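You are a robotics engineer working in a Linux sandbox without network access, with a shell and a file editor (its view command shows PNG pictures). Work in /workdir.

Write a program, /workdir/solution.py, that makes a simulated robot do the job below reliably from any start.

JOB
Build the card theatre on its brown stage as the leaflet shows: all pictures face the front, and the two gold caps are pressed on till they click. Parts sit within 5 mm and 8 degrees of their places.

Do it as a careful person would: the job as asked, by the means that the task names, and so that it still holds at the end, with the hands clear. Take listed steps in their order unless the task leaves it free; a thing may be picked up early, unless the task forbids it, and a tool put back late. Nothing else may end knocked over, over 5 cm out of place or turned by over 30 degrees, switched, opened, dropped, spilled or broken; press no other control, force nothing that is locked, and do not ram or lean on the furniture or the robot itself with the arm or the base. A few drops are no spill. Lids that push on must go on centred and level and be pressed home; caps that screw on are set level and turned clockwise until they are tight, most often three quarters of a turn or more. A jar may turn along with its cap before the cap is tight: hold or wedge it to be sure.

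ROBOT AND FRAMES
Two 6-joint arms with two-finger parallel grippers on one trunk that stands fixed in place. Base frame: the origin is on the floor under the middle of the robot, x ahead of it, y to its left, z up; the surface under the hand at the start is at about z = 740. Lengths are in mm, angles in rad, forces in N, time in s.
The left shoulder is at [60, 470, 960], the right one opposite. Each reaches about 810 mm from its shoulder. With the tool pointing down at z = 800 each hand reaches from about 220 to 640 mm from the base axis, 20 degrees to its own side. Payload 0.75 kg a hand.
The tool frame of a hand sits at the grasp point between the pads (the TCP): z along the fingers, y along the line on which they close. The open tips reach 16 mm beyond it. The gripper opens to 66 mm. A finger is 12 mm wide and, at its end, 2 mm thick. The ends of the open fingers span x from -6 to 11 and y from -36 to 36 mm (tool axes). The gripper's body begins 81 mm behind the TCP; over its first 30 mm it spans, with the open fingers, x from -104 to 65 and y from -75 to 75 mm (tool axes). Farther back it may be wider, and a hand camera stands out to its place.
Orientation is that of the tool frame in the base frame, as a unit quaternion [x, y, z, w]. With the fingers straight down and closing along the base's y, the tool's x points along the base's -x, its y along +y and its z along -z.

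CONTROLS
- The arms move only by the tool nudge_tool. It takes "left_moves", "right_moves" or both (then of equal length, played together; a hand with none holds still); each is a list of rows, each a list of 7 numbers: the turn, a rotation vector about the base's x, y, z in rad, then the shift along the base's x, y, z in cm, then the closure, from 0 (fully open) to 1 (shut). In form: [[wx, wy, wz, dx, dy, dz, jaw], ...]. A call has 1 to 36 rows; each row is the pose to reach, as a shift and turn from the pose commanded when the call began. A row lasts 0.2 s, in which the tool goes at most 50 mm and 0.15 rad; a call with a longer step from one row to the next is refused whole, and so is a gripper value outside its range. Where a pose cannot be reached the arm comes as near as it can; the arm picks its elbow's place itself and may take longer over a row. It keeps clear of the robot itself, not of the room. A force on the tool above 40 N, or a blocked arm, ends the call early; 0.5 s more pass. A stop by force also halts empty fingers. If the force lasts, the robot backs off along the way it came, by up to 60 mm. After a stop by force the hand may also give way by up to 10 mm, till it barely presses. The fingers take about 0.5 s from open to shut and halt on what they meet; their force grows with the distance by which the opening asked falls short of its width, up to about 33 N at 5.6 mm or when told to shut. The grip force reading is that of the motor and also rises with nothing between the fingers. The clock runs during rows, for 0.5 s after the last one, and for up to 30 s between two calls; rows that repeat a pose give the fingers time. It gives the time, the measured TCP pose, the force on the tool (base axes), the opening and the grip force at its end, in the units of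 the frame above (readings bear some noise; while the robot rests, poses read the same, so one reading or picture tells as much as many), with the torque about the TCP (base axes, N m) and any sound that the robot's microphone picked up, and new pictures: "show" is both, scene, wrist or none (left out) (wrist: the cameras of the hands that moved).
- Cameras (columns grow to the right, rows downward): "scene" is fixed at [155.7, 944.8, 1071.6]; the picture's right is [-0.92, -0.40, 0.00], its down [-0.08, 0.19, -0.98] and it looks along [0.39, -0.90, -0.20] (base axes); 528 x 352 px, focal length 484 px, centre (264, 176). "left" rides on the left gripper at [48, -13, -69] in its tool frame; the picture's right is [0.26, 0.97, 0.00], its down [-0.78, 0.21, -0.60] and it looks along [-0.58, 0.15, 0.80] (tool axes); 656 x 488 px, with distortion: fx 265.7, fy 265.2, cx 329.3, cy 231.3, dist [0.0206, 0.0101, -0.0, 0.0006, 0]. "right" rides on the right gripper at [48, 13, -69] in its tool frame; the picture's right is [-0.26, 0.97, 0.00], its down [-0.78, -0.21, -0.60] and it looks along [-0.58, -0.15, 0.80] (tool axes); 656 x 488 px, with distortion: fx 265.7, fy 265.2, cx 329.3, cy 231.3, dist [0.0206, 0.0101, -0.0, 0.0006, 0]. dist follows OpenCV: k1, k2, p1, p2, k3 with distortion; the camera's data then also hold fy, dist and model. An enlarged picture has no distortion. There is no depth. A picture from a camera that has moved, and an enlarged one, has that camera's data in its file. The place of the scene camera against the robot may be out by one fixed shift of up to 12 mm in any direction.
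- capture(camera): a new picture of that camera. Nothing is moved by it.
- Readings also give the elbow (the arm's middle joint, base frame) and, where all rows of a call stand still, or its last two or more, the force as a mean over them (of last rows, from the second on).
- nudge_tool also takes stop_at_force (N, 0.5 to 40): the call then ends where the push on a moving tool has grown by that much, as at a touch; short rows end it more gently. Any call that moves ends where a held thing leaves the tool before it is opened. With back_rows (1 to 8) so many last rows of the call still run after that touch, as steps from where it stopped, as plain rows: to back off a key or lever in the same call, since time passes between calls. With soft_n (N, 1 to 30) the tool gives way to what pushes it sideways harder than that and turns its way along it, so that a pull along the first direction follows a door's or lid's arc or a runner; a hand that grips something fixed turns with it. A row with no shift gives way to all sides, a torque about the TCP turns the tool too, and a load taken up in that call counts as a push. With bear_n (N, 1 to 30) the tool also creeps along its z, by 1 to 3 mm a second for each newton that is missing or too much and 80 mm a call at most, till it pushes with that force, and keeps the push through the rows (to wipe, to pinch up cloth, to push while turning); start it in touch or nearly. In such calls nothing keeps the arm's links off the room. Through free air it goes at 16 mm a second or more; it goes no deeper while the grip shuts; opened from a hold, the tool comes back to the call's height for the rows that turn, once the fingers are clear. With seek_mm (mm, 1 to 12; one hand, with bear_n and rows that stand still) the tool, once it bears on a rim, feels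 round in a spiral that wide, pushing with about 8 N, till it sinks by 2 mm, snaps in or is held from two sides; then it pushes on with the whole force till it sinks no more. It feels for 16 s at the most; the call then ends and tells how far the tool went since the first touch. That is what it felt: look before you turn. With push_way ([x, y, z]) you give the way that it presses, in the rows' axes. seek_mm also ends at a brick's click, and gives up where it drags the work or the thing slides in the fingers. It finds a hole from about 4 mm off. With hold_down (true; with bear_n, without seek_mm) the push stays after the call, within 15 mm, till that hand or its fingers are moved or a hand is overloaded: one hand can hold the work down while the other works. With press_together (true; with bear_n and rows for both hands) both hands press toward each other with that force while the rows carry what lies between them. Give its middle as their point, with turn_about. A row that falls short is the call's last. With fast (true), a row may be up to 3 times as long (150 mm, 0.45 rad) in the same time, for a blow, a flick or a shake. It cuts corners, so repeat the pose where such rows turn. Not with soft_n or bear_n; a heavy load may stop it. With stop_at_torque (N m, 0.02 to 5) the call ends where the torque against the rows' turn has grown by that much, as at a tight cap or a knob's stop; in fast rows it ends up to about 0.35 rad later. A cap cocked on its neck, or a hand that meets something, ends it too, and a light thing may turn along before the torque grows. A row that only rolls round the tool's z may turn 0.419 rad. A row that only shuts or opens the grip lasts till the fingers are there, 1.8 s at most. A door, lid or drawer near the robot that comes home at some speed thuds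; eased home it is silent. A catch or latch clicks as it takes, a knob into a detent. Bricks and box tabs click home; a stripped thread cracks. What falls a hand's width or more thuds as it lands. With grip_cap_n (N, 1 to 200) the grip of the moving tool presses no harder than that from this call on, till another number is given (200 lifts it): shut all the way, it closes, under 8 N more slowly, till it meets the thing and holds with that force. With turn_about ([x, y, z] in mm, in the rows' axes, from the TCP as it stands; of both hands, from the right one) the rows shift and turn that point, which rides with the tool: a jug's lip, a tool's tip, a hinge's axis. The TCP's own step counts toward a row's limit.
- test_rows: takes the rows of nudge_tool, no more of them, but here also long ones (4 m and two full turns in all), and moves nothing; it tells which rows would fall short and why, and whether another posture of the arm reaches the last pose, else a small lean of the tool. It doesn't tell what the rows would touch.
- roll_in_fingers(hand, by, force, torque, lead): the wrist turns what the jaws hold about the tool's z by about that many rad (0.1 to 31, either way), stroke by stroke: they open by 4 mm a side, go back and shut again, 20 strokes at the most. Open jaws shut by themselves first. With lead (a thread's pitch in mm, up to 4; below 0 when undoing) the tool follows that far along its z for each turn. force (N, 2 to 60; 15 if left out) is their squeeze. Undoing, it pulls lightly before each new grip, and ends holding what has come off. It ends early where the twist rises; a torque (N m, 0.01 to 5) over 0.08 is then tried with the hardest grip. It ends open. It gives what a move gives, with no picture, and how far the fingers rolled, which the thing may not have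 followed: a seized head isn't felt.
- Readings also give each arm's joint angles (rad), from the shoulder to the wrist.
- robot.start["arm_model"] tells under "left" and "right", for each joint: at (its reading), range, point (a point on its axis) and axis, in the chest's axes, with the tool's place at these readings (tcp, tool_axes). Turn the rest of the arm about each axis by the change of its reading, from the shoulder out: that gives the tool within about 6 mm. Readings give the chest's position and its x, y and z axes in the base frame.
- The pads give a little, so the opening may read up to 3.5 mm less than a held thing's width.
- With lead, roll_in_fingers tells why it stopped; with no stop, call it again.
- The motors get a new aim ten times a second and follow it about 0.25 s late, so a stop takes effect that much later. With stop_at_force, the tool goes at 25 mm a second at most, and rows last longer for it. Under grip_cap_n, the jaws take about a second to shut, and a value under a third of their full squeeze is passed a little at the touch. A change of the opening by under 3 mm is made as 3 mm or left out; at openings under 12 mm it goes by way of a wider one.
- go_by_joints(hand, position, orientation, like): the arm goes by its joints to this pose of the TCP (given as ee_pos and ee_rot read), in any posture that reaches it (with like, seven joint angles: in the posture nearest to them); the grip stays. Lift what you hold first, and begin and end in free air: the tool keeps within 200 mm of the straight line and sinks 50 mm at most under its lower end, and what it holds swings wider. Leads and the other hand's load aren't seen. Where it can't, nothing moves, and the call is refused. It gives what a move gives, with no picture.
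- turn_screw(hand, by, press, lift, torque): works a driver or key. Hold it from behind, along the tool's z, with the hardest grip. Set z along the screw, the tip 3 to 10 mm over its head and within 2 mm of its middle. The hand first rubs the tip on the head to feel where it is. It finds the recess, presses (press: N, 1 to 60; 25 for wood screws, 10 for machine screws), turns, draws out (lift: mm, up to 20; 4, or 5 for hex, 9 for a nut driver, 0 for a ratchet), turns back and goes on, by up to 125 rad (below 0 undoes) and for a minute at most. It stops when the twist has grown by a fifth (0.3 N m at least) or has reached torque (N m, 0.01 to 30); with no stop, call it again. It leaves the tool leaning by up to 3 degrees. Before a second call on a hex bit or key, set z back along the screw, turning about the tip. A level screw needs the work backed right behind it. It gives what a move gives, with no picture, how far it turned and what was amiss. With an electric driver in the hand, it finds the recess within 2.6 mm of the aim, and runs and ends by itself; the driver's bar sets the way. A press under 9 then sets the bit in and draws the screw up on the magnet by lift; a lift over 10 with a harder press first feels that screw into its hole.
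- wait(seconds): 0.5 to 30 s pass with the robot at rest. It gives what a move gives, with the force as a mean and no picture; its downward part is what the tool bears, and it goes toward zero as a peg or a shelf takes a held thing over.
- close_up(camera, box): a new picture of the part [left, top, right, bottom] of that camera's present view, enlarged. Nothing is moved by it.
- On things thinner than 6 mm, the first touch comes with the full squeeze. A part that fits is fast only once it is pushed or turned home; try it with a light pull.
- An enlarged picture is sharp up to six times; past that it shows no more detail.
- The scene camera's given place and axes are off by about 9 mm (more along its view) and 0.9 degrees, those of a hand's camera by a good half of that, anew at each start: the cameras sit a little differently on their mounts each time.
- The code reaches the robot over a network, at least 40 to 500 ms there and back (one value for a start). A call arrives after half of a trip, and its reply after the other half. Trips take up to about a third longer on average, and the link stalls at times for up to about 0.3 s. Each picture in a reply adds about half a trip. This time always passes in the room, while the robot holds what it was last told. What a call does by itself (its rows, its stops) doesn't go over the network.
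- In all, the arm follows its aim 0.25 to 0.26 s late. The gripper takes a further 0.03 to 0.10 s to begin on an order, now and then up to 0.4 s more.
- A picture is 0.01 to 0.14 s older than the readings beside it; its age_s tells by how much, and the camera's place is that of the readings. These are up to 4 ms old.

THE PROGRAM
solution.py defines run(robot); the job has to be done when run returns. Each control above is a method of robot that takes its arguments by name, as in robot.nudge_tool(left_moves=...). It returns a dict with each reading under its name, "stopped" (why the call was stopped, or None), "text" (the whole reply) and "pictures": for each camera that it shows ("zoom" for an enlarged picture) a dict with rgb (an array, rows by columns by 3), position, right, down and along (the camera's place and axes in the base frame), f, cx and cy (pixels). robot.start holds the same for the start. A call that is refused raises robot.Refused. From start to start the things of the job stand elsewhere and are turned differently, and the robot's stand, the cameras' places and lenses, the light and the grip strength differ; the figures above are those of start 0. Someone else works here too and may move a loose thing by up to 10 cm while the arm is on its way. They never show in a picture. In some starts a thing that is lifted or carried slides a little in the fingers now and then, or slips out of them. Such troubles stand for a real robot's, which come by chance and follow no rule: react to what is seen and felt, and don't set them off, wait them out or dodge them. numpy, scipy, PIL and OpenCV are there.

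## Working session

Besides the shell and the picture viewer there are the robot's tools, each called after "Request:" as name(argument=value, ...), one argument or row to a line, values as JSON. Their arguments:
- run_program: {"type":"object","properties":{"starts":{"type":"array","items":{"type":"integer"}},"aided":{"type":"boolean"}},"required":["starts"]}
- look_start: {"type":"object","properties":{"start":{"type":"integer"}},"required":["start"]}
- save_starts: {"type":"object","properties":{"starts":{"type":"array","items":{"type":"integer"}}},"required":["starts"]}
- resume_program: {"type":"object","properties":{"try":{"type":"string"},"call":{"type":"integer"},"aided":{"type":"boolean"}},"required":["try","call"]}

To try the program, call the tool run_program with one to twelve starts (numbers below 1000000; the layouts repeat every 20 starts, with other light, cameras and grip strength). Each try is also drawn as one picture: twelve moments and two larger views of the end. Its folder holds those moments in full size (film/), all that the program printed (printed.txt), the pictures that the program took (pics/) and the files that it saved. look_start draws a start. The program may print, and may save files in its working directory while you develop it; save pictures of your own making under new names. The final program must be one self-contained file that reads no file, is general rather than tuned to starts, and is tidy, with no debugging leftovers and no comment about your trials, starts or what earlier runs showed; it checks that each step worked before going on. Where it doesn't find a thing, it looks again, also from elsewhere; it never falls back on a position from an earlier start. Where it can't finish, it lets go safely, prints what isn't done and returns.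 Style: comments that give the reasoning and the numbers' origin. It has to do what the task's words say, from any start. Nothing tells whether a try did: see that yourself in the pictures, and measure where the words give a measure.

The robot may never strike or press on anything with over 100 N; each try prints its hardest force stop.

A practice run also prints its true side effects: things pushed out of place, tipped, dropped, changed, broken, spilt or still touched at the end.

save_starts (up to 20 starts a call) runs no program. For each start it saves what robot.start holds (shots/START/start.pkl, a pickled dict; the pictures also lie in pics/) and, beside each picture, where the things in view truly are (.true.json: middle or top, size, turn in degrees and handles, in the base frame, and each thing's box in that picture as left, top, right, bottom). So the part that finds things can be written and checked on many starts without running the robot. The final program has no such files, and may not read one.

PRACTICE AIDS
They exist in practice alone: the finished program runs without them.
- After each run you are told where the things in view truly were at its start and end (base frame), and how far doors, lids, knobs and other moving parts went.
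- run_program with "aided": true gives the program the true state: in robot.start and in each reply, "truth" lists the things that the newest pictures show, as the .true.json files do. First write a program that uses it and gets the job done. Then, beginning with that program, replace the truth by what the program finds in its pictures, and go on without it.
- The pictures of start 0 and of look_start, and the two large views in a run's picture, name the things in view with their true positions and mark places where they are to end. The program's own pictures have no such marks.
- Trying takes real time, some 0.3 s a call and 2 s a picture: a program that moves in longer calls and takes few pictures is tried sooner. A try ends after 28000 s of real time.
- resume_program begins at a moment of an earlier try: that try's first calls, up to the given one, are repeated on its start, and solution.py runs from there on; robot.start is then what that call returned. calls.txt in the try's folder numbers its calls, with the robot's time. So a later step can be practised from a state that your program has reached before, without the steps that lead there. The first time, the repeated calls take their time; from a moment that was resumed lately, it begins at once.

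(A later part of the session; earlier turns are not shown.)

```bash
cd /workdir && cat src/50_scene.py src/55_plan.py
```

```text
# ----------------------------------------------------------------------------------------------
# The scene: where everything is, what is in the way, and how to look at it
# ----------------------------------------------------------------------------------------------

class Scene:
    # Space to keep out of, as blocks: the leaflet behind the board and whatever stands beside it.
    AROUND = [(215, 600, -260, 260, 290), (-400, 600, 440, 900, 75), (-400, 600, -900, -440, 75)]
    # The deck that carries the arms, in the base frame.
    DECK = (-400, 190, -700, 700, 835)
    # A card leans by up to 3 degrees in its slot.
    SLOT_LEANS = np.linspace(-2.5, 2.5, 5) * DEG

    def __init__(self, robot):
        self.robot, self.parts, self.rng = robot, leaflet(), np.random.default_rng(0)
        self.calibration = Calibration()
        self.hands = [Hand(robot, side, self.calibration) for side in ("left", "right")]
        self.hands[0].other, self.hands[1].other = self.hands[::-1]
        self.stage, self.surveyed, self.retrying = np.eye(4), False, False

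    def whim(self):
        """0 at first, then a random number up to 1, so that a new attempt doesn't repeat the one that failed."""
        return self.rng.random() * self.retrying

    def whereabouts(self, but=None):
        """The parts that have been found, with their present poses."""
        held = {hand.load: hand.tool @ hand.grip for hand in self.hands if hand.load}
        return [(part, held.get(part, part.pose)) for part in self.parts if part.pose is not None and part is not but]

    # ---- room to move

    def clearance(self, balls, but=None):
        def to_blocks(points, blocks):
            b = np.array(blocks, float)[:, None]
            beyond = np.maximum(np.maximum(b[..., 0:4:2] - points[:, :2], points[:, :2] - b[..., 1:4:2]), 0)
            return np.sqrt((beyond ** 2).sum(2) + np.maximum(points[:, 2] - b[..., 4], 0) ** 2).min(0)

        unseen = [] if self.surveyed else [(*rack[:4], WALL_HEIGHT + 5) for rack in RACKS]
        points = balls[:, :3]
        room = np.minimum(to_blocks(points, BLOCKS + self.AROUND + unseen), points[:, 2])
        room = np.minimum(room, to_blocks(apply(self.calibration.kit_pose(), points), [self.DECK]))
        least = (room - balls[:, 3]).min()
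        for part, T in self.whereabouts(but):
            least = min(least, (part.distance(apply(inv(T), points)) - balls[:, 3]).min())
        return least

    def room(self, hand, T, other):
        """The least distance from a hand and its load, at the pose T, to anything else."""
        balls = hand.balls(T, hand.laden_body())
        return min(self.clearance(balls, hand.load), gap_between(balls, other) - 15) if hand.at_ease(T) else -99

    def clear_above(self, hand, T, room):
        """The lowest pose above T that has this much room."""
        other = hand.other.balls()
        for up in range(0, 240, 4):
            above = hand.drawn_in(shifted(T, up * EZ))
            if self.room(hand, above, other) >= room:
                return above
        raise Setback(f"the {hand.side} hand has no room")

    def travel(self, hand, goal):
        """Go to a pose. Where there is no way, first the other hand and then this one stands aside."""
        for first in (None, hand.other, hand):
            if first:
                self.stand_aside(first)
            rows = self.route(hand, goal)
            if rows:
                return hand.move(rows)
        raise Setback(f"the {hand.side} hand has no free way")

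    def stand_aside(self, hand):
        aside = pose((350, 380 * hand.sign, 1080), rot_z(-hand.sign * 45 * DEG) @ FINGERS_DOWN)
        hand.move(self.route(hand, inv(self.calibration.kit_pose()) @ aside))

    def make_way(self, hand, T):
        """Get the other hand away from a pose and from the space above it."""
        if any(gap_between(hand.balls(shifted(T, shift), hand.laden_body()), hand.other.balls()) < 40
               for shift in ((0, 0, 0), (-35, 0, 50), (-15, 0, 110))):
            self.stand_aside(hand.other)

    def route(self, hand, goal, margin=16):
        """Poses along the shortest of some detours, upward and toward the robot, that has room all along."""
        start, room = hand.tool, functools.partial(self.room, hand, other=hand.other.balls())
        ends, best = [(start[:3, 3], room(start)), (goal[:3, 3], room(goal))], (-margin / 3, [], [])
        top = max(start[2, 3], goal[2, 3])
        detours = [(up, back) for up in (0, 20, 45, 75, 110, 150) for back in (0, 40, 100, 180)]
        for detour in [None] + sorted(detours, key=lambda d: d[0] + 0.6 * d[1]):
            corners = [start, goal]
            if detour:
                corners[1:1] = [shifted(T, (top + detour[0] - T[2, 3]) * EZ) for T in corners]
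                middle = moved(corners[1], step_between(corners[1], corners[2]) / 2)
                corners.insert(2, shifted(middle, -detour[1] * EX))
            path = [hand.drawn_in(T) for A, B in zip(corners, corners[1:]) for T in line_to(A, B, 9, 0.04)]
            rooms, spare = [], 0
            for T in path:
                rooms.append(room(T))
                # Near the ends there can be no more room than the ends have.
                need = min([margin] + [r - 1.5 + 0.2 * np.linalg.norm(T[:3, 3] - p) for p, r in ends])
                spare = min(spare, rooms[-1] - need)
                if spare <= best[0]:
                    break
            if spare > best[0]:
                best = spare, path, rooms
            if spare == 0:
                break
        _, path, rooms = best
        # The arm cuts corners by about one row's length, so rows are short where room is scarce.
        rows, i = [], -1
        while i < len(path) - 1:
            i = min(i + int(np.clip(min(rooms[max(i - 1, 0):i + 6]) / 11, 1, 3)), len(path) - 1)
            rows.append(path[i])
        return rows

    # ---- looking

    def hidden(self, hand, eye, points, but=None, other=None):
        """Which points this hand's camera can't see from the eye."""
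        hidden = behind_blocks(eye, points) | behind_balls(eye, points, hand.other.balls() if other is None else other)
        for part, T in self.whereabouts(but):
            hidden |= part.hides(apply(inv(T), eye), apply(inv(T), points))
        return hidden

    def picture(self, hand, points=None):
        """A new picture, enlarged to these points if given."""
        if points is None:
            view = hand.view = View(self.robot.capture(camera=hand.side)["pictures"][hand.side])
        else:
            at, size = hand.view.project(apply(inv(hand.tool @ hand.mount), points)), hand.view.size
            half = size * np.clip(((np.ptp(at, axis=0) + 40) / size).max(), 0.25, 0.8) / 2
            middle = np.clip((at.min(0) + at.max(0)) / 2, half, size - half)
            box = np.r_[middle - half, middle + half].astype(int).tolist()
            view = View(self.robot.close_up(camera=hand.side, box=box)["pictures"]["zoom"])
        view.mask_fingers(hand.mount, hand.gap)
        view.place, view.hand = hand.tool @ hand.mount, hand
        return view

    def look(self, hand, points=None):
        hand.rest_a_moment()
        view = self.picture(hand, points)
        self.locate(hand, view)
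        return view

    def locate(self, hand, view, start=None):
        """Find the camera's pose from the kit's edges, and learn from it. Returns whether that worked."""
        c = self.calibration
        guess = inv(hand.true_pose(c.state) @ hand.mount)
        H = np.array([step_between(guess, inv(hand.true_pose(c.state + 1e-5 * e) @ hand.mount)) / 1e-5
                      for e in np.eye(len(c.state))]).T
        rest = H[:, hand.own][:, 6:] * c.REST
        expected = H @ c.covariance @ H.T + rest @ rest.T
        firmness = np.linalg.inv(expected)
        start = inv(view.place) if start is None else start
        edges = copy.copy(KIT_EDGES)
        edges.point = np.where(ON_STAGE[:, None], apply(self.stage, edges.point), edges.point)
        edges = edges.pick(view.shows(view.project(apply(start, edges.point)), -60))
        sights = [(view, np.eye(4), edges.pick(~self.hidden(hand, inv(start)[:3, 3], edges.point)))]
        fit = Fit(sights, guess, firmness, (6, 3, 1.5), start)
        for _ in range(12):
            if fit.share > 0.7 or fit.expected < 60:
                break
            start = moved(guess, np.linalg.cholesky(expected) @ self.rng.standard_normal(6))
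            fit = max(fit, Fit(sights, guess, firmness, (12, 6, 3, 1.5), start), key=lambda f: f.found * f.share)
        step = step_between(guess, fit.pose)
        if fit.share < 0.55 or fit.found < 60 or step @ firmness @ step > 100:
            return False
        gain = c.covariance @ H.T @ firmness
        c.state = c.state + gain @ step
        c.covariance = c.covariance - gain @ (expected - np.linalg.inv(fit.firmness)) @ gain.T
        view.place, model = inv(fit.pose), hand.true_pose(c.state)
        hand.rest, hand.rest_at = step_between(model, view.place @ inv(hand.mount)), model[:3, 3]
        return True

    def track_stage(self, view):
        """The stage has a millimetre of play between its cleats, which is as much as a slot forgives."""
        seen = ~self.hidden(view.hand, view.place[:3, 3], KIT_EDGES.point)
        board = Fit([(view, view.place, KIT_EDGES.pick(seen & ~ON_STAGE))], np.eye(4),
                    firmness_about(np.eye(4), view.place, (1, 1, 1), (0.3, 0.3, 0.3)), (3, 1.5))
        stage = Fit([(view, inv(board.pose) @ view.place, KIT_EDGES.pick(seen & ON_STAGE))], self.stage,
                    firmness_about(self.stage, self.stage, (0.3, 0.3, 0.001), (0.001, 0.001, 0.15)), (3, 1.5))
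        if board.found > 120 and stage.found > 100:
            self.stage = stage.pose
            for part in self.parts:
                part.goal = self.stage @ part.on_stage

    def sights(self, part, T, views):
        """The part's edges that each view can show, if it is at about this pose."""
        sights = []
        for view in views:
            eye = view.place[:3, 3]
            edges = part.edges(apply(inv(T), eye))
            sights.append((view, view.place, edges.pick(~self.hidden(view.hand, eye, apply(T, edges.point), part))))
        return sights

    @staticmethod
    def facing(hand, target, azimuth, elevation, distance):
        """The tool pose whose camera has a target in the free part of its picture, just beside the fingers' ends."""
        sight = rot_z(azimuth) @ rot_y(elevation) @ EX
        R = rot_z(azimuth) @ rot_y(elevation + 17 * DEG - 90 * DEG) @ FINGERS_DOWN
        return pose(target - distance * sight - R @ hand.mount[:3, 3], R)

    def free_for(self, hand, T, others):
        """Whether a hand can look from a pose. A wrist that bends upward would have to flip on the way there."""
        balls, q = hand.balls(T, hand.body(OPENING)), hand.joints_for(T)
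        return (hand.at_ease(T) and abs(q[3]) < 1.3 + 0.4 * (q[4] > 0.7) and q[4] > 0.3
                and hand.stretch(T) < hand.STRETCH - 10 and self.clearance(balls) > 18
                and all(gap_between(balls, other) > 40 for other in others))

    def viewpoint(self, hand, part, T, others):
        """From where this hand sees most of a part at the pose T, while the other one is at others[0]."""
        front = np.arctan2(T[1, 0], T[0, 0]) if isinstance(part, Card) else 0
        best = (0, None)
        for azimuth in -hand.sign * np.arange(0, 76, 12.5) * DEG:
            for elevation in np.array([22, 32, 42, 50, 58]) * DEG:
                for distance in (170, 210, 260, 320, 390):
                    tool = self.facing(hand, apply(T, part.middle), azimuth, elevation, distance)
                    if distance < 2.3 * part.radius or not self.free_for(hand, tool, others):
                        continue
                    eye = apply(tool, hand.mount[:3, 3])
                    seen = 1 - self.hidden(hand, eye, apply(T, part.points), part, others[0]).mean()
                    # From about 35 degrees aside, a card's shift and its lean both show.
                    slant = np.cos(1.6 * (abs(azimuth - front) - 33 * DEG)) * np.cos(elevation - 30 * DEG)
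                    worth = seen * slant / (distance + 150) * (1 + self.whim())
                    best = max(best, (worth, tool), key=lambda b: b[0])
                    break
        if best[1] is None:
            raise Setback(f"there is no view of the {part.name}")
        return best[1]

    # ---- finding things

    def find_kit(self):
        """Look over the table from high up with both hands, and calibrate their cameras on the way."""
        for hand in self.hands:
            hand.set_aim()
        for ahead, turn in ((15, 30), (28, 15), (5, 45), (20, 0)):
            for hand in sorted(self.hands, key=lambda h: h.sign * h.pose[1, 3]):
                T = pose((310, 190 * hand.sign, 1070), rot_z(-hand.sign * turn * DEG) @ rot_y(-ahead * DEG) @ FINGERS_DOWN)
                hand.follow(line_to(hand.pose, T, 35, 0.12))
            if all([self.first_look(hand) for hand in self.hands]):
                return
        raise Setback("the theatre's board isn't to be seen")

    def first_look(self, hand):
        hand.rest_a_moment()
        picture = self.robot.capture(camera=hand.side)["pictures"][hand.side]
        mount, share = find_mount(picture, hand.gap, hand.mount)
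        if share < 0.75:
            return False
        hand.mount, c = mount, self.calibration
        view = hand.view = View(picture)
        view.mask_fingers(mount, hand.gap)
        view.place = hand.tool @ mount
        first, to_camera = not c.state.any(), inv(hand.pose @ mount)
        rough = [inv(view.place)]
        if first:
            places = np.array([to_camera @ pose((x, y, MAT_HEIGHT), rot_z(a * DEG)) for x in range(330, 720, 15)
                               for y in range(-270, 271, 15) for a in (-20, -10, 0, 10, 20)])
            score = likeness(view, colour_features(cv2.GaussianBlur(view.rgb, (0, 0), 4)), places)
            rough = places[np.argsort(-score)[:12:4]]
        for kit in rough:
            kit = match_colours(view, kit, np.array([20, 20, 8, 0.06, 0.06, 0.06]), self.rng)
            if first:
                seen = inv(to_camera) @ kit
                c.kit = pose((*seen[:2, 3], MAT_HEIGHT), rot_z(np.arctan2(seen[1, 0], seen[0, 0])))
            if self.locate(hand, view, kit):
                return True
        return False

    def find_cards(self):
        """Look at each rack's front and rear rows, from more sides while cards are missing."""
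        for ahead, azimuth, elevation in ((-75, 15, 50), (45, 20, 42), (-75, -15, 55), (45, -15, 50), (-60, 35, 45),
                                          (-60, 0, 62), (40, 0, 55)):
            for hand, rack in zip(self.hands, RACKS):
                target = np.array([ahead, np.mean(rack[2:4]), 40])
                stands = [self.facing(hand, target, hand.sign * azimuth * DEG, elevation * DEG, far) for far in (280, 230)]
                stands = [T for T in stands if self.free_for(hand, T, [hand.other.balls()])]
                missing = [p for p in self.parts if isinstance(p, Card) and p.pose is None]
                if missing and stands:
                    self.travel(hand, stands[0])
                    view = self.look(hand)
                    # Of two equal cards, a rack's own goes to the place on its side.
                    for card in sorted(missing, key=lambda p: -hand.sign * p.goal[1, 3]):
                        self.search_rack(card, rack, view)
        self.surveyed = True

    def search_rack(self, card, rack, view):
        floor = RACK_TOP - SLOT_DEPTH
        taken = [(T[0, 3], T[1, 3], part.foot) for part, T in self.whereabouts()]
        spots = [(x, y, floor) for x in RACK_ROWS for y in np.arange(rack[2] + card.foot, rack[3] - card.foot, 1.5)
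                 if not any(abs(x - a) < 20 and abs(y - b) < card.foot + foot for a, b, foot in taken)]
        if spots:
            places = np.array([pose(spot, rot_y(lean)) for spot in spots for lean in self.SLOT_LEANS])
            score = evidence(view, card.front.pick(card.front.point[:, 2] > SLOT_DEPTH + 2), places, 1.6)
            fit = self.best_fit(card, places, score, [view], self.in_slot)
            if score.max() > 0.06 and fit.share > 0.45 and fit.found > 20:
                fit = self.fit_standing(card, fit.pose, [self.picture(view.hand, apply(fit.pose, card.points))])
                if fit.share > 0.65 and fit.found > 60:
                    card.pose = fit.pose

    @staticmethod
    def in_slot(T):
        return firmness_about(T, T @ pose(6 * EZ), (0.3, 2, 0.3), (0.3, 1.5, 0.3))

    def best_fit(self, part, poses, score, views, firmness):
        """Fit from the few likeliest of many poses; waves and flags repeat, so the likeliest may be wrong."""
        fits, score = [], score.copy()
        corners = np.array([(0, part.radius, 0, 1), (0, -part.radius, 2 * part.middle[2], 1)]).T
        while len(fits) < 4 and score.max() > -1:
            T = poses[score.argmax()]
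            score[np.linalg.norm((poses - T) @ corners, axis=1).max(1) < 6] = -1
            fits.append(Fit(self.sights(part, T, views), T, firmness(T), (4, 2, 1.5)))
        return max(fits, key=lambda fit: fit.found * fit.share ** 2)

    def fit_near(self, part, T, poses, views, firmness, blur=1.4):
        """Fit a part that is at one of many poses round T."""
        _, _, edges = self.sights(part, T, views[:1])[0]
        poses = np.array(poses)
        score = evidence(views[0], edges, poses, blur) if len(edges.point) else np.zeros(len(poses))
        return self.best_fit(part, poses, score, views, firmness)

    def fit_standing(self, card, T, views):
        leans = self.SLOT_LEANS + np.arctan2(T[2, 0], T[2, 2])
        return self.fit_near(card, T, [T @ turn_about(6 * EZ, lean * EY) for lean in leans], views, self.in_slot)

    def fit_built(self, part, views):
        """Fit a part at or not quite down in its place; failing that, one that has also tipped over there."""
        T, fits = part.above_goal(-part.entry), []
        sways = np.arange(-9, 10, 1.5) - part.sway if isinstance(part, RoofCard) else [0]
        mm = (2.5, 1, 2) if isinstance(part, Bunting) else (0.4, 2, 2)
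        tipped = min(part.entry / part.ends[0, 1] / 2, 15 * DEG) * np.linspace(-1, 1, 21 if part.slotted else 9)
        for leans, rolls in ((np.arange(-4.5, 5, 1.5), [0]), (np.arange(-21 if part.slotted else -9, 10, 1.5), tipped)):
            turns = np.array([turn_about(part.seat, (roll, lean * DEG, 0)) for lean in leans for roll in rolls])
            poses = np.array([shifted(T, (x, 0, z)) for x in sways for z in np.arange(0, part.entry + 1, 2)])
            fits.append(self.fit_near(part, T, (poses[:, None] @ turns).reshape(-1, 4, 4), views,
                                      lambda T: firmness_about(T, T @ pose(part.seat), mm, (1.5, 1.5, 0.4))))
            if fits[-1].share > 0.7:
                break
        return max(fits, key=lambda fit: fit.found * fit.share ** 2)

    def fit_held(self, hand, views):
        """Fit the part in a hand. It lies in the plane between the fingers, but may have slid and turned there."""
        part, pinch = hand.load, hand.tool @ pose(PINCH)
        T = hand.tool @ part.between_fingers(hand.grip)
        lever = np.linalg.norm(apply(T, part.points) - pinch[:3, 3], axis=1).max()
        fits = []
        for mm, degrees, pitch in ((6, 12, 2), (21, 36, 3.5)):
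            shifts, turns = np.arange(-mm, mm + 1, pitch), np.linspace(-1, 1, 2 * int(degrees * DEG * lever / pitch) + 3)
            poses = (pinch @ np.array([pose((x, 0, z)) for x in shifts for z in shifts])[:, None]
                     @ np.array([pose(rotation=rot_y(a * degrees * DEG)) for a in turns]) @ inv(pinch) @ T)
            fits.append(self.fit_near(part, T, poses.reshape(-1, 4, 4), views,
                                      lambda T: firmness_about(T, pinch, (3, 0.35, 3), (0.5, 3, 0.5)), 0.7 * pitch))
            if fits[-1].share > 0.75:
                break
        return max(fits, key=lambda fit: fit.found * fit.share ** 2)

    def find_cap(self, cap):
        """Look over the board's front, from more places while no loose cap shows, and pick the nearest one."""
        cap.pose = None
        hands = sorted(self.hands, key=lambda hand: hand.stretch(cap.goal))
        for target in ((-110, 0.7 * cap.goal[1, 3], 0), (-110, 110, 0), (-110, -110, 0), (20, 0, 0)):
            for hand in hands:
                stands = [self.facing(hand, np.array(target), -hand.sign * azimuth * DEG, 60 * DEG, far)
                          for azimuth in (15, 40) for far in (240, 300)]
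                stands = [T for T in stands if self.free_for(hand, T, [hand.other.balls()])]
                if stands:
                    self.travel(hand, stands[0])
                    found = self.search_caps(self.look(hand))
                    if found:
                        cap.pose = min(found, key=lambda T: np.linalg.norm(T[:3, 3] - cap.goal[:3, 3]))
                        return

    def search_caps(self, view):
        """Poses of the loose caps that a view shows: gold spots that have a cap's outline."""
        x, y = np.meshgrid(np.arange(-260, 200, 2.0), np.arange(-260, 260, 2.0))
        ground = np.where(np.abs(x) < BOARD_DEPTH / 2, 0, -BOARD_THICKNESS)
        for x0, x1, y0, y1, top in BLOCKS:
            ground = np.where((x > x0) & (x < x1) & (y > y0) & (y < y1), top, ground)
        points = np.stack([x, y, ground + Cap.middle[2]], -1)
        at = view.pixels(points)
        r, g, b = np.moveaxis(view.sample(at), -1, 0)
        gold = np.clip((g - b) / (g + 20) - 0.3, 0, 0.3) * (r > g) * view.shows(at)
        score = ndimage.gaussian_filter(gold, 2.2) - ndimage.gaussian_filter(gold, 7)
        peaks = np.argwhere((score == ndimage.maximum_filter(score, 9)) & (score > 0.04))
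        found = []
        for i, j in sorted(peaks, key=lambda p: -score[tuple(p)])[:10]:
            if not any(part.hides(apply(inv(T), view.place[:3, 3]), apply(inv(T), points[i, j][None]))[0]
                       for part, T in self.whereabouts() if isinstance(part, Card) or part.built):
                fit = self.fit_cap(pose(points[i, j] - Cap.middle), [view])
                if fit.share > 0.65 and fit.found > 10:
                    found.append(fit.pose)
        return found

    def fit_cap(self, T, views, mm=(4, 4, 0.2)):
        firmness = firmness_about(T, T, mm, (0.2, 0.2, 0.01))
        sights = [(view, view.place, self.parts[0].edges(apply(inv(T), view.place[:3, 3]))) for view in views]
        return Fit(sights, T, firmness, (6, 3, 2))

# ----------------------------------------------------------------------------------------------
# Choosing hands and grips
# ----------------------------------------------------------------------------------------------

LEANS = np.arange(0, 41) * DEG
LEANING = np.array([pose(rotation=rot_y(-lean)) for lean in LEANS])
SKEWING = {sign: np.array([turn_about(PINCH, -sign * lean * EX) for lean in LEANS]) for sign in (-1, 1)}


class Hold:
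    """One way for a hand to hold a part. grip: the tool's pose in the part's frame.

    Fingers that pinch a card flat have their wrist in the card's plane, and the rear rows can lie beyond its
    reach. Then the fingers take the card a little askew, and bring it to its slot leaning toward the robot.
    The costs only rank the holds; 1 stands for a drawback like a lean of 10 degrees.
    """

    def __init__(self, scene, hand, part, grip, cost=0.0):
        self.scene, self.hand, self.part, self.grip = scene, hand, part, grip
        self.pinch, self.cost = apply(grip, PINCH), cost + 0.4 * (1 + grip[2, 2]) + 0.7 * scene.whim()
        self.askew, self.taking = self.first_in_reach(part.pose @ grip @ SKEWING[hand.sign], 15)
        self.lean, self.placing = self.first_in_reach(
            part.above_goal(0) @ pose(part.seat) @ LEANING @ pose(-part.seat) @ grip, 8)

    @property
    def opening(self):
        """Fingers that are askew need more room over the 25 mm by which they overlap the card."""
        return self.part.opening + round(25 * self.askew)

    @property
    def wedged(self):
        """Whether the card leans too much to go all the way into its slot."""
        return self.part.slotted and self.lean > self.part.UPRIGHT

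    def first_in_reach(self, tools, rise):
        within = self.hand.stretch(np.array([pose(-8 * EZ), pose(rise * EZ)])[:, None] @ tools).max(0) <= Hand.STRETCH
        return (LEANS[within.argmax()], tools[within.argmax()]) if within.any() else (np.inf, tools[-1])

    def tool_for(self, height):
        """Where the tool must be for the part, as it really lies in the fingers, to be that high above its place."""
        return self.part.above_goal(height, self.lean) @ inv(self.hand.grip)

    def strain(self, T):
        return 0.5 * (max(self.hand.stretch(T) - 560, 0) / 35) ** 2

    def crowding(self, T):
        """A cost for having little room at a pose."""
        body = self.hand.body(self.part.opening)
        bulk = body[body[:, 3] > 5]
        room = min(self.scene.clearance(self.hand.balls(T, body), self.part),
                   (self.part.distance(apply(self.grip, bulk[:, :3])) - bulk[:, 3]).min())
        return (max(12 - room, 0) / 9) ** 2 if room > 1.5 and self.hand.at_ease(T) else np.inf

    def cost_to_take(self, roughly=False):
        # Fingers that are askew twist the card, and that would jam a short one in its slot.
        if self.askew > min(self.part.most_lean, (25 if self.pinch[2] > 65 else 4) * DEG):
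            return np.inf
        cost = (self.askew / (10 * DEG)) ** 2 + self.strain(self.taking)
        return cost if roughly else cost + self.crowding(self.taking)

    def cost_to_place(self, roughly=False):
        part = self.part
        if self.lean > part.most_lean:
            return np.inf
        cost = (self.lean / (10 * DEG)) ** 2 + 0.5 * (self.lean > part.UPRIGHT) + self.strain(self.placing)
        if roughly:
            return cost
        return cost + 3 * self.overlap() + self.crowding(part.above_goal(-part.sinks(self.lean), self.lean) @ self.grip)

    def overlap(self):
        """By how many mm the leaning card would press on those in front of it, after they have given way."""
        T = shifted(self.part.above_goal(0, self.lean), -2 * EX)
        worst = 0
        for card in self.scene.parts:
            if card.built and card.slotted and card.goal[0, 3] < T[0, 3]:
                points = apply(inv(T) @ card.goal @ pose(rotation=rot_y(-2.5 * DEG)), card.points)
                worst = (points[self.part.outside(points) < 0, 0] + card.thickness).max(initial=worst)
        return worst

    def covering(self):
        body = self.hand.body(self.part.opening + 6)
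        return np.c_[apply(self.grip, body[:, :3]), body[:, 3]]


def by_cost(holds, cost, most=np.inf):
    """Yields (cost, hold), the cheapest first. cost(hold, True) is quick to work out and never too high."""
    queue = [(hold.cost + cost(hold, True), True, i) for i, hold in enumerate(holds)]
    heapq.heapify(queue)
    while queue and queue[0][0] < most:
        least, rough, i = heapq.heappop(queue)
        if rough:
            heapq.heappush(queue, (holds[i].cost + cost(holds[i], False), False, i))
        else:
            yield least, holds[i]


def plan(scene, part):
    """The holds that bring a part to its place: one, or two if it is better passed to the other hand."""
    holds = [[Hold(scene, hand, part, *grip) for grip in part.grips(hand.sign)] for hand in scene.hands]
    best, hold = next(by_cost(holds[0] + holds[1], lambda h, roughly: h.cost_to_take(roughly) + h.cost_to_place(roughly)),
                      (np.inf, None))
    way, passing = [hold], 3.0
    for givers, takers in (holds, holds[::-1]) if isinstance(part, Card) else ():
        # The two hands come from either side, which keeps their motors apart.
        givers, takers = ([h for h in some if h.grip[2, 2] > -0.95] for some in (givers, takers))
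        givers = [(a, giver, giver.covering()) for a, giver in by_cost(givers, Hold.cost_to_take, best - passing)]
        for b, taker in by_cost(takers, Hold.cost_to_place) if givers else ():
            if passing + givers[0][0] + b >= best:
                break
            covered = taker.covering()
            for a, giver, balls in givers:
                if passing + a + b >= best:
                    break
                room = gap_between(balls, covered) if np.linalg.norm(giver.pinch - taker.pinch) > 8 else 0
                cost = passing + a + b + (max(12 - room, 0) / 6) ** 2
                if room > 5 and cost < best:
                    best, way = cost, [giver, taker]
    if best == np.inf:
        raise Setback(f"no hand can bring the {part.name} to its place")
    return way
```

```bash
cd /workdir && cat dev/dbg.py dev/trace.py dev/e10.py dev/e13.py dev/e16.py dev/build.sh dev/sum.sh; cat src/30_vision.py | head -150
```

```text
# ---- dev hooks
import pickle, time, os, traceback, sys
np.set_printoptions(precision=1,suppress=True,linewidth=200)
_LAST=[]; _N=[0]; _T0=time.time(); _CALLS=[0]; _F=[None]; _NOW=[0]; _TRUTH=[None]
def log(*a):
    if _F[0] is None: _F[0]=open('log.txt','a')
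    print(*a,file=_F[0],flush=True)
def hook(cls,name):
    def deco(f):
        orig=getattr(cls,name)
        setattr(cls,name,lambda self,*a,**k: f(orig,self,*a,**k))
    return deco
@hook(Fit,'__init__')
def _(o,self,*a,**k): o(self,*a,**k); _LAST.append(self); del _LAST[:-20]
def S6(s): return s*[1,1,1,1/DEG,1/DEG,1/DEG]
def overlay(fit,name):
    ims=[]
    for s,cam in fit.searches:
        view=s.view; sc=2
        im=cv2.resize(view.rgb[:,:,::-1].astype(np.uint8),None,fx=sc,fy=sc,interpolation=cv2.INTER_CUBIC)
        at=view.project(apply(inv(cam)@fit.pose,s.edges.point))
        for p,h in zip(at,s.hit): cv2.circle(im,tuple((((np.clip(p,-99,2000)+.5)*sc-.5)*16).astype(int)),24,(255,255,0) if h else (255,0,255),-1,cv2.LINE_AA,4)
        ims.append(cv2.resize(im,(984,732),interpolation=cv2.INTER_AREA))
    if ims:
        os.makedirs('ov',exist_ok=True); _N[0]+=1; cv2.imwrite(f'ov/{_N[0]:03d}_{name.replace(" ","_")}.jpg',np.hstack(ims)); return f'#{_N[0]}'
@hook(Scene,'locate')
def _(o,self,hand,view,start=None):
    before=hand.tool; del _LAST[:]; ok=o(self,hand,view,start)
    if not _LAST: log('      loc',hand.side[0],'none'); return ok
    f=max(_LAST,key=lambda f:f.found*f.share)
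    log('      loc',hand.side[0],'OK' if ok else 'FAIL',f'f{view.f[0]:.0f} n{len(_LAST)} {f.found} {f.share:.2f}',S6(step_between(before,hand.tool)),'' if ok and f.share>.7 or f.expected<60 else overlay(f,'loc'))
    return ok
_EV=[0]
@hook(Scene,'best_fit')
def _(o,self,part,poses,score,views,firm):
    f=o(self,part,poses,score,views,firm); f.ev=score.max(); _LAST.append(f); return f
@hook(Scene,'search_rack')
def _(o,self,card,rack,view):
    del _LAST[:]; o(self,card,rack,view)
    if _LAST and (card.pose is not None or _LAST[-1].share>.55): f=_LAST[-1]; log('      rack',card.name,'FOUND' if card.pose is not None else 'no',f'{f.ev:.2f} {f.found} {f.share:.2f}',f.pose[:3,3],rotvec(f.pose[:3,:3])/DEG)
def rd(h): r=h.reply; return f"c{_CALLS[0]} t{r['t']:.0f} gap {h.gap} F {r[h.side+'_wrist_force']}"
def fs(f): return f"ev{getattr(f,'ev',0):.2f} {f.found} {f.share:.2f}"
@hook(Scene,'fit_held')
def _(o,self,hand,views):
    T=hand.tool@hand.grip; f=o(self,hand,views); pinch=hand.tool@pose(PINCH); part=hand.load
    rel=inv(pinch)@f.pose@inv(T)@pinch
    log('   held',overlay(f,part.name),fs(f),'chg',S6(step_between(np.eye(4),rel)),'off',part.off_mouth(f.pose).ravel(),'rot',S6(step_between(part.goal,f.pose))[3:],rd(hand)); return f
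@hook(Scene,'fit_standing')
def _(o,self,card,T,views):
    f=o(self,card,T,views); log('   stand',card.name,overlay(f,'stand'),fs(f),S6(step_between(T,f.pose))); return f
@hook(Scene,'fit_cap')
def _(o,self,T,views,*a):
    f=o(self,T,views,*a)
    if f.share>.5 or a: log('   cap',overlay(f,'cap'),fs(f),T[:3,3],S6(step_between(T,f.pose))[:3])
    return f
@hook(Scene,'fit_built')
def _(o,self,part,views):
    f=o(self,part,views); log('  BUILT',part.name,overlay(f,'end'),fs(f),S6(step_between(part.goal,f.pose)),f'c{_CALLS[0]}'); return f
@hook(Hand,'steer')
def _(o,self,T,near,tries=8):
    c=_CALLS[0]; ok=o(self,T,near,tries)
    log('     steer',self.side[0],ok,_CALLS[0]-c,self.load.off_mouth(self.tool@self.grip).ravel() if self.load else '',S6(step_between(T,self.tool)),f's{self.stretch(self.tool):.0f}',rd(self)); return ok
@hook(Hand,'open_to')
def _(o,self,gap,*a,**k):
    T=self.tool; r=o(self,gap,*a,**k); log('     jaw',self.side[0],gap,S6(step_between(T,self.tool)),rd(self)); return r
@hook(Scene,'track_stage')
def _(o,self,view):
    o(self,view); log('      stage',[(f.found,round(f.share,2)) for f in _LAST[-2:]],np.round(S6(step_between(np.eye(4),_LAST[-1].pose))[[0,1,5]],2).tolist())
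def desc(h): return f"{h.hand.side[0]} t{np.degrees(np.arccos(-h.grip[2,2])):.0f} ({h.pinch[1]:.0f},{h.pinch[2]:.0f}) a{h.askew/DEG:.0f} L{h.lean/DEG:.0f}"
_plan0=plan
def plan(sc,part,*a,**k):
    hs=_plan0(sc,part,*a,**k); log('==',part.name,' > '.join(map(desc,hs)),f'c{_CALLS[0]} t{_NOW[0]:.0f} real{time.time()-_T0:.0f}'); return hs
@hook(Setback,'__init__')
def _(o,self,*a): o(self,*a); log('SETBACK',*a,f'c{_CALLS[0]}',' < '.join(f.name for f in traceback.extract_stack()[::-1] if f.name not in ('_','<lambda>'))[:90])
class Spy:
    def __init__(self,robot): self._r=robot; self.start=robot.start; self.Refused=robot.Refused
    def __getattr__(self,name):
        def f(**k):
            r=getattr(self._r,name)(**k); _CALLS[0]+=1; _NOW[0]=r.get('t',_NOW[0])
            if r.get('truth'): _TRUTH[0]=r['truth']
            if name not in ('capture','close_up'):
                extra=[l for l in r['text'].split('\n') if l and not l.startswith(('t:','left_','right_','chest','left joints','right joints','stops so far','stopped in row'))]
                if extra or r['stopped']: log('    !!',f'c{_CALLS[0]}',r['t'],r['stopped'],extra)
            return r
        return f
def checkpoint(job,name):
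    r=job.robot; job.robot=None
    for h in job.hands: h.robot=None
    def ser(x):
        return {k:v for k,v in x.__dict__.items() if k not in ('robot','other','calibration','load','view','hands','parts','reply')}
    pickle.dump(dict(call=_CALLS[0],cal=job.calibration.__dict__,hands=[ser(h) for h in job.hands],loads=[h.load and h.load.name for h in job.hands],
        views=[{k:v for k,v in h.view.__dict__.items() if k not in ('hand','rgb','blind')} for h in job.hands],job={k:v for k,v in ser(job).items() if isinstance(v,(bool,int,float,np.ndarray))},
        parts=[(p.pose,p.built,p.sway) for p in job.parts]),open(f'ck_{_CALLS[0]:04d}_{name.replace(" ","_")}.pkl','wb'))
    job.robot=r
    for h in job.hands: h.robot=r
def restore(robot,path):
    d=pickle.load(open(path,'rb')); now=robot.start
    class R0: start=pickle.load(open('/workdir/shots/0/start.pkl','rb'))
    job=Job(R0); job.robot=robot; job.__dict__.update(d['job']); job.calibration.__dict__.update(d['cal']); _CALLS[0]=d['call']
    for p,x in zip(job.parts,d['parts']): p.pose,p.built,p.sway=x
    for p in job.parts: p.goal=job.stage@p.on_stage
    for h,x,v,l in zip(job.hands,d['hands'],d['views'],d['loads']):
        h.__dict__.update(x); h.robot=robot; h.view=View.__new__(View); h.view.__dict__.update(v); h.load=next((p for p in job.parts if p.name==l),None)
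    if now is not None: job.hands[0].rest_a_moment()
    return job
def snap(job,hand,part,tag):
    v=job.picture(hand.other,np.r_[apply(part.goal,part.points),apply(part.above_goal(5,.4),part.points)])
    os.makedirs('ov',exist_ok=True); _N[0]+=1
    cv2.imwrite(f'ov/{_N[0]:03d}_{tag}.jpg',cv2.resize(v.rgb[::-1,::-1,::-1].astype(np.uint8),(984,732))); log('   snap',_N[0],tag)
def go(job,parts,roof=True):
    try:
        for part in parts:
            if part.built: continue
            checkpoint(job,part.name)
            job.persist(job.build,part)
        if roof:
            checkpoint(job,'roof')
            job.persist(job.straighten_roof)
        for h in job.hands: job.stand_aside(h)
        log('DONE')
    except Exception: log(traceback.format_exc()[-700:])
_J=[None,None]
def truth_line(job,hold):
    r=job.robot._r.capture(camera=hold.hand.other.side); out=''
    T=job.calibration.kit_pose()@hold.part.goal
    for t in r.get('truth') or []:
        n=t.get('name','')
        if 'stage' in n or (hold.part.name.replace('left ','').replace('right ','') in n and abs(t['centre'][1]-T[1,3])<40): out+=f" | {n[:5]} {t['centre']} y{t['yaw']} t{t['tilt']}"
    return out.replace('.0','')
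@hook(Job,'slide_in')
def _(o,self,hold):
    _J[:]=self,hold
    try: o(self,hold)
    finally: _J[0]=None
TRUTH=[False]
@hook(Arm,'send')
def _(o,self,*a,**k):
    r=o(self,*a,**k)
    if _J[0]:
        job,hold=_J
        who=[f.name for f in traceback.extract_stack()[::-1] if f.name not in ('_','<lambda>','follow','move','send')][0]
        if who!='steer': log('       >',who[:6],hold.part.off_mouth(self.tool@self.grip).mean(0) if self.load else apply(self.tool,PINCH)-hold.part.above_goal(0)[:3,3],f'g{self.gap}',np.round(self.reply[self.side+'_wrist_force']).astype(int),truth_line(job,hold) if TRUTH[0] and not self.load else '')
    return r
def run(robot):
    job=Job(Spy(robot)); job.find_kit(); job.find_cards(); log([p.name for p in job.parts if p.pose is None])
    go(job,job.parts)
def run(robot):
    TRUTH[0]=True
    job=restore(Spy(robot),'/workdir/runs/030_start3/ck_0466_right_reeds.pkl')
    go(job,job.parts[8:12],False)
def run(robot):
    job=restore(Spy(robot),'/workdir/runs/030_start3/ck_0466_right_reeds.pkl')
    part=job.parts[8]; hand=job.fetch(part); hold=job.carry(hand); checkpoint(job,'held')
    log('LEAN',hold.lean)
    def rep(tag):
        log('  ###',tag,part.off_mouth(hand.tool@hand.grip).mean(0),S6(step_between(part.goal,hand.tool@hand.grip))[3:],'lag',np.round((inverse(hand.shoulder,hand.aim)-hand.q-hand.sag(hand.q))*1e3).astype(int),f'g{hand.gap}',np.round(hand.reply['right_wrist_force']).astype(int),truth_line(job,hold))
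    job.lower(hold,3.3); rep('lowered')
    for _ in range(2): hand.rest_a_moment(); rep('wait')
    for _ in range(4): hand.send([hand.aim]); rep('zero')
    for _ in range(4): hand.send([shifted(hand.aim,-2*EZ)]); rep('down2')
    for _ in range(2): hand.send([hand.aim]); rep('zero')
    for g in (6,10,16,24,34,46,60): hand.open_to(g); rep('open')
#!/bin/bash
# dev/build.sh [extra.py ...]: src modules + extra files -> solution.py
cd /workdir && cat src/*.py "$@" > solution.py && python3 -m py_compile solution.py && rm -rf __pycache__ && wc -l solution.py
#!/bin/bash
# dev/sum.sh RUNNO : compact summary of the logs
for d in /workdir/runs/$1_start*; do echo "--- $(basename $d)"; grep -E "SETBACK|!!|Error|DONE" $d/log.txt | grep -v "heard: snap'\]" | cut -c1-${2:-150} | head -${3:-14}; done

# ----------------------------------------------------------------------------------------------
# Pictures: fitting known shapes to edges
# ----------------------------------------------------------------------------------------------

class View:
    """One picture with its lens. `place` is the camera's pose in the kit's frame, once that is known."""

    def __init__(self, picture):
        self.rgb = picture["rgb"].astype(np.float32)
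        self.f = np.array([picture["f"], picture.get("fy", picture["f"])])
        self.centre = np.array([picture["cx"], picture["cy"]]) - 0.5
        self.dist = np.array(picture.get("dist", np.zeros(5)), float)
        self.size = np.array(self.rgb.shape[1::-1])
        self.place = np.eye(4)
        self.blind = np.zeros(self.rgb.shape[:2], np.uint8)

    def project(self, points):
        """Pixels of points given in the camera's frame."""
        z = np.maximum(points[..., 2], 1e-3)
        x, y = np.clip(points[..., 0] / z, -9, 9), np.clip(points[..., 1] / z, -9, 9)
        k1, k2, p1, p2, k3 = self.dist
        r2 = np.minimum(x * x + y * y, 3)
        g = 1 + r2 * (k1 + r2 * (k2 + r2 * k3))
        bent = np.stack([x * g + 2 * p1 * x * y + p2 * (r2 + 2 * x * x),
                         y * g + p1 * (r2 + 2 * y * y) + 2 * p2 * x * y], -1)
        return bent * self.f + self.centre

    def pixels(self, points):
        return self.project(apply(inv(self.place), points))

    def rays(self, pixels):
        flat = ((np.asarray(pixels, float) - self.centre) / self.f).reshape(-1, 1, 2)
        flat = cv2.undistortPoints(flat, np.eye(3), self.dist).reshape(-1, 2)
        return unit(np.c_[flat, np.ones(len(flat))]) @ self.place[:3, :3].T

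    def shows(self, pixels, margin=4):
        inside = ((pixels > margin) & (pixels < self.size - 1 - margin)).all(-1)
        at = np.clip(pixels, 0, self.size - 1).astype(int)
        return inside & (self.blind[at[..., 1], at[..., 0]] == 0)

    def sample(self, pixels, image=None):
        pixels = pixels.astype(np.float32)
        return cv2.remap(self.rgb if image is None else image, pixels[..., 0], pixels[..., 1], cv2.INTER_LINEAR,
                         borderMode=cv2.BORDER_REPLICATE)

    def mask_fingers(self, mount, gap):
        """Mark the hand's own fingers, from 3 mm outside their outline, as a part that shows nothing."""
        for s in (-1, 1):
            corners = [finger_corner(s, gap, n, o, b) for n in (0, 1) for o in (0, 1) for b in range(0, 77, 4)]
            corners = np.array(corners + [(32, s * (gap / 2 + y), -48) for y in (6, 24)])
            corners[:, 1] = s * np.minimum(s * corners[:, 1], gap / 2 + 25)
            hull = cv2.convexHull(np.clip(self.project(apply(inv(mount), corners)), -5000, 5000).astype(np.int32))
            cv2.fillConvexPoly(self.blind, hull, 1)
        self.blind = cv2.dilate(self.blind, np.ones((2 * int(self.f[0] / 65) + 1,) * 2, np.uint8))


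def behind_blocks(eye, points, blocks=BLOCKS):
    """Which points of the kit's frame the kit's own blocks hide from the eye."""
    hidden = np.zeros(len(points), bool)
    way = eye - points
    way[np.abs(way) < 1e-9] = 1e-9
    for x0, x1, y0, y1, top in blocks:
        a, b = (np.array([x0, y0, -1]) - points) / way, (np.array([x1, y1, top - 0.3]) - points) / way
        hidden |= np.maximum(np.minimum(a, b).max(1), 0) < np.maximum(a, b).min(1)
    return hidden


class Search:
    """The edges of one body in one view: for each point, how edge-like the picture is across it."""
    PITCH = 0.5

    def __init__(self, view, edges, to_camera, reach):
        self.view = view
        eye = inv(to_camera)[:3, 3]
        sight = unit(eye - edges.point)
        cam = apply(to_camera, edges.point)
        at = view.project(cam)
        keep = (cam[:, 2] > 20) & view.shows(at)
        keep &= ((sight * edges.face).sum(1) >= 0.04 * np.abs(edges.face).max(1))
        keep &= ((sight * edges.hidden).sum(1) <= 0)
        edges, cam, at = edges.pick(keep), cam[keep], at[keep]
        R = to_camera[:3, :3]
        along = view.project(cam + 0.1 * edges.along @ R.T) - at
        inward = view.project(cam + 0.1 * edges.inward @ R.T) - at
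        normal = unit(along)[:, ::-1] * [1, -1]
        scale = (normal * inward).sum(1) / 0.1
        normal *= -np.sign(scale)[:, None]
        # Points that crowd within 3 px tell the same; lines much under a pixel wide flicker.
        key = np.c_[at // 3, np.round(normal * 1.4)].astype(int)
        keep = np.zeros(len(at), bool)
        keep[np.unique(key, axis=0, return_index=True)[1]] = True
        keep &= (edges.width == 0) | (edges.width * np.abs(scale) > 0.55)
        self.edges, self.at, self.normal, scale = edges.pick(keep), at[keep], normal[keep], np.abs(scale[keep])
        self.count = len(self.at)
        self.offsets, self.strength = np.zeros((self.count, 3)), np.zeros((self.count, 3))
        if self.count:
            self._find_peaks(reach, self.edges.width * scale)

    def _find_peaks(self, reach, widths):
        e, pad = self.edges, 14
        steps = np.arange(-int(reach / self.PITCH) - pad, int(reach / self.PITCH) + pad + 1) * self.PITCH
        line = self.at[:, None] + steps[None, :, None] * self.normal[:, None]
        tangent = (self.normal[:, ::-1] * [1, -1])[:, None]
        colours = sum(self.view.sample(line + k * tangent) for k in (-1, 0, 1)) / 3
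        slope = ndimage.gaussian_filter1d(colours, 1.6, axis=1, order=1) * 5
        size = np.linalg.norm(slope, axis=2)
        contrast = unit(np.nan_to_num(e.outer - e.inner))[:, None]
        score = size * np.clip(2.5 * (slope * contrast).sum(2) / (size + 1e-6) - 0.75, 0, 1)
        # Against an unknown background only the hue on the inner side can be tested.
        free = np.isnan(e.outer[:, 0])
        off_hue = np.linalg.norm(unit(colours + 25) - unit(e.inner + 25)[:, None], axis=2)
        inside, outside = np.roll(off_hue, 4, 1), np.roll(off_hue, -4, 1)
        score[free] = size[free]
        trust = np.where(free[:, None], np.exp(-(inside / 0.25) ** 2) * np.clip(1 + 15 * (outside - inside), 0.1, 1), 1)
        bright = ndimage.gaussian_filter1d(-(colours * contrast).sum(2), 1.6, axis=1)
        for lo, hi, k in ((0, 2, 4), (2, 4, 7), (4, 99, 12)):
            some = (widths > lo) & (widths <= hi)
            b = ndimage.gaussian_filter1d(bright[some], k / 5, axis=1)
            left, right = b - np.roll(b, k, 1), b - np.roll(b, -k, 1)
            score[some] = left + right
            trust[some] = np.clip(4 * np.minimum(left, right) / (np.abs(left + right) + 1e-6) - 0.6, 0, 1)
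        peak = (score > np.roll(score, 1, 1)) & (score >= np.roll(score, -1, 1)) & self.view.shows(line, 1)
        peak[:, :pad] = peak[:, -pad:] = False
        merit = np.where(peak, score * trust, 0)
        best = np.argsort(-merit, axis=1)[:, :3].clip(1, len(steps) - 2)
        before, top, after = (np.take_along_axis(score, best + k, 1) for k in (-1, 0, 1))
        fine = np.clip(0.5 * (before - after) / np.minimum(before - 2 * top + after, -1e-6), -1, 1)
        self.offsets = steps[best] + self.PITCH * fine
        # Grain and wood pattern reach a contrast of about 10 grey levels.
        merit = np.maximum(np.take_along_axis(merit, best, 1) - 10, 0)
        self.strength = merit / (merit + 20) * np.sqrt(merit / (merit[:, :1] + 1e-6))

    def misfit(self, to_camera, spread):
        """For each point: the distance in px to its likeliest edge, and how far to trust that."""
        now = ((self.view.project(apply(to_camera, self.edges.point)) - self.at) * self.normal).sum(1)
        gaps = self.offsets - now[:, None]
        weights = self.strength / (1 + (gaps / (2 * spread)) ** 2) ** 2
        best = weights.argmax(1)[:, None]
        return np.take_along_axis(gaps, best, 1)[:, 0], np.take_along_axis(weights, best, 1)[:, 0]

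    def slopes(self, camera, body):
        """How each point's offset changes with a step of the body, as moved() takes it."""
        points = apply(body, self.edges.point)
        cam = apply(inv(camera), points)
        at = self.view.project(cam)
        g = np.stack([((self.view.project(cam + 0.01 * camera[k, :3]) - at) * self.normal).sum(1) / 0.01
                      for k in range(3)], 1)
        return np.c_[g, np.cross(points - body[:3, 3], g)]
```

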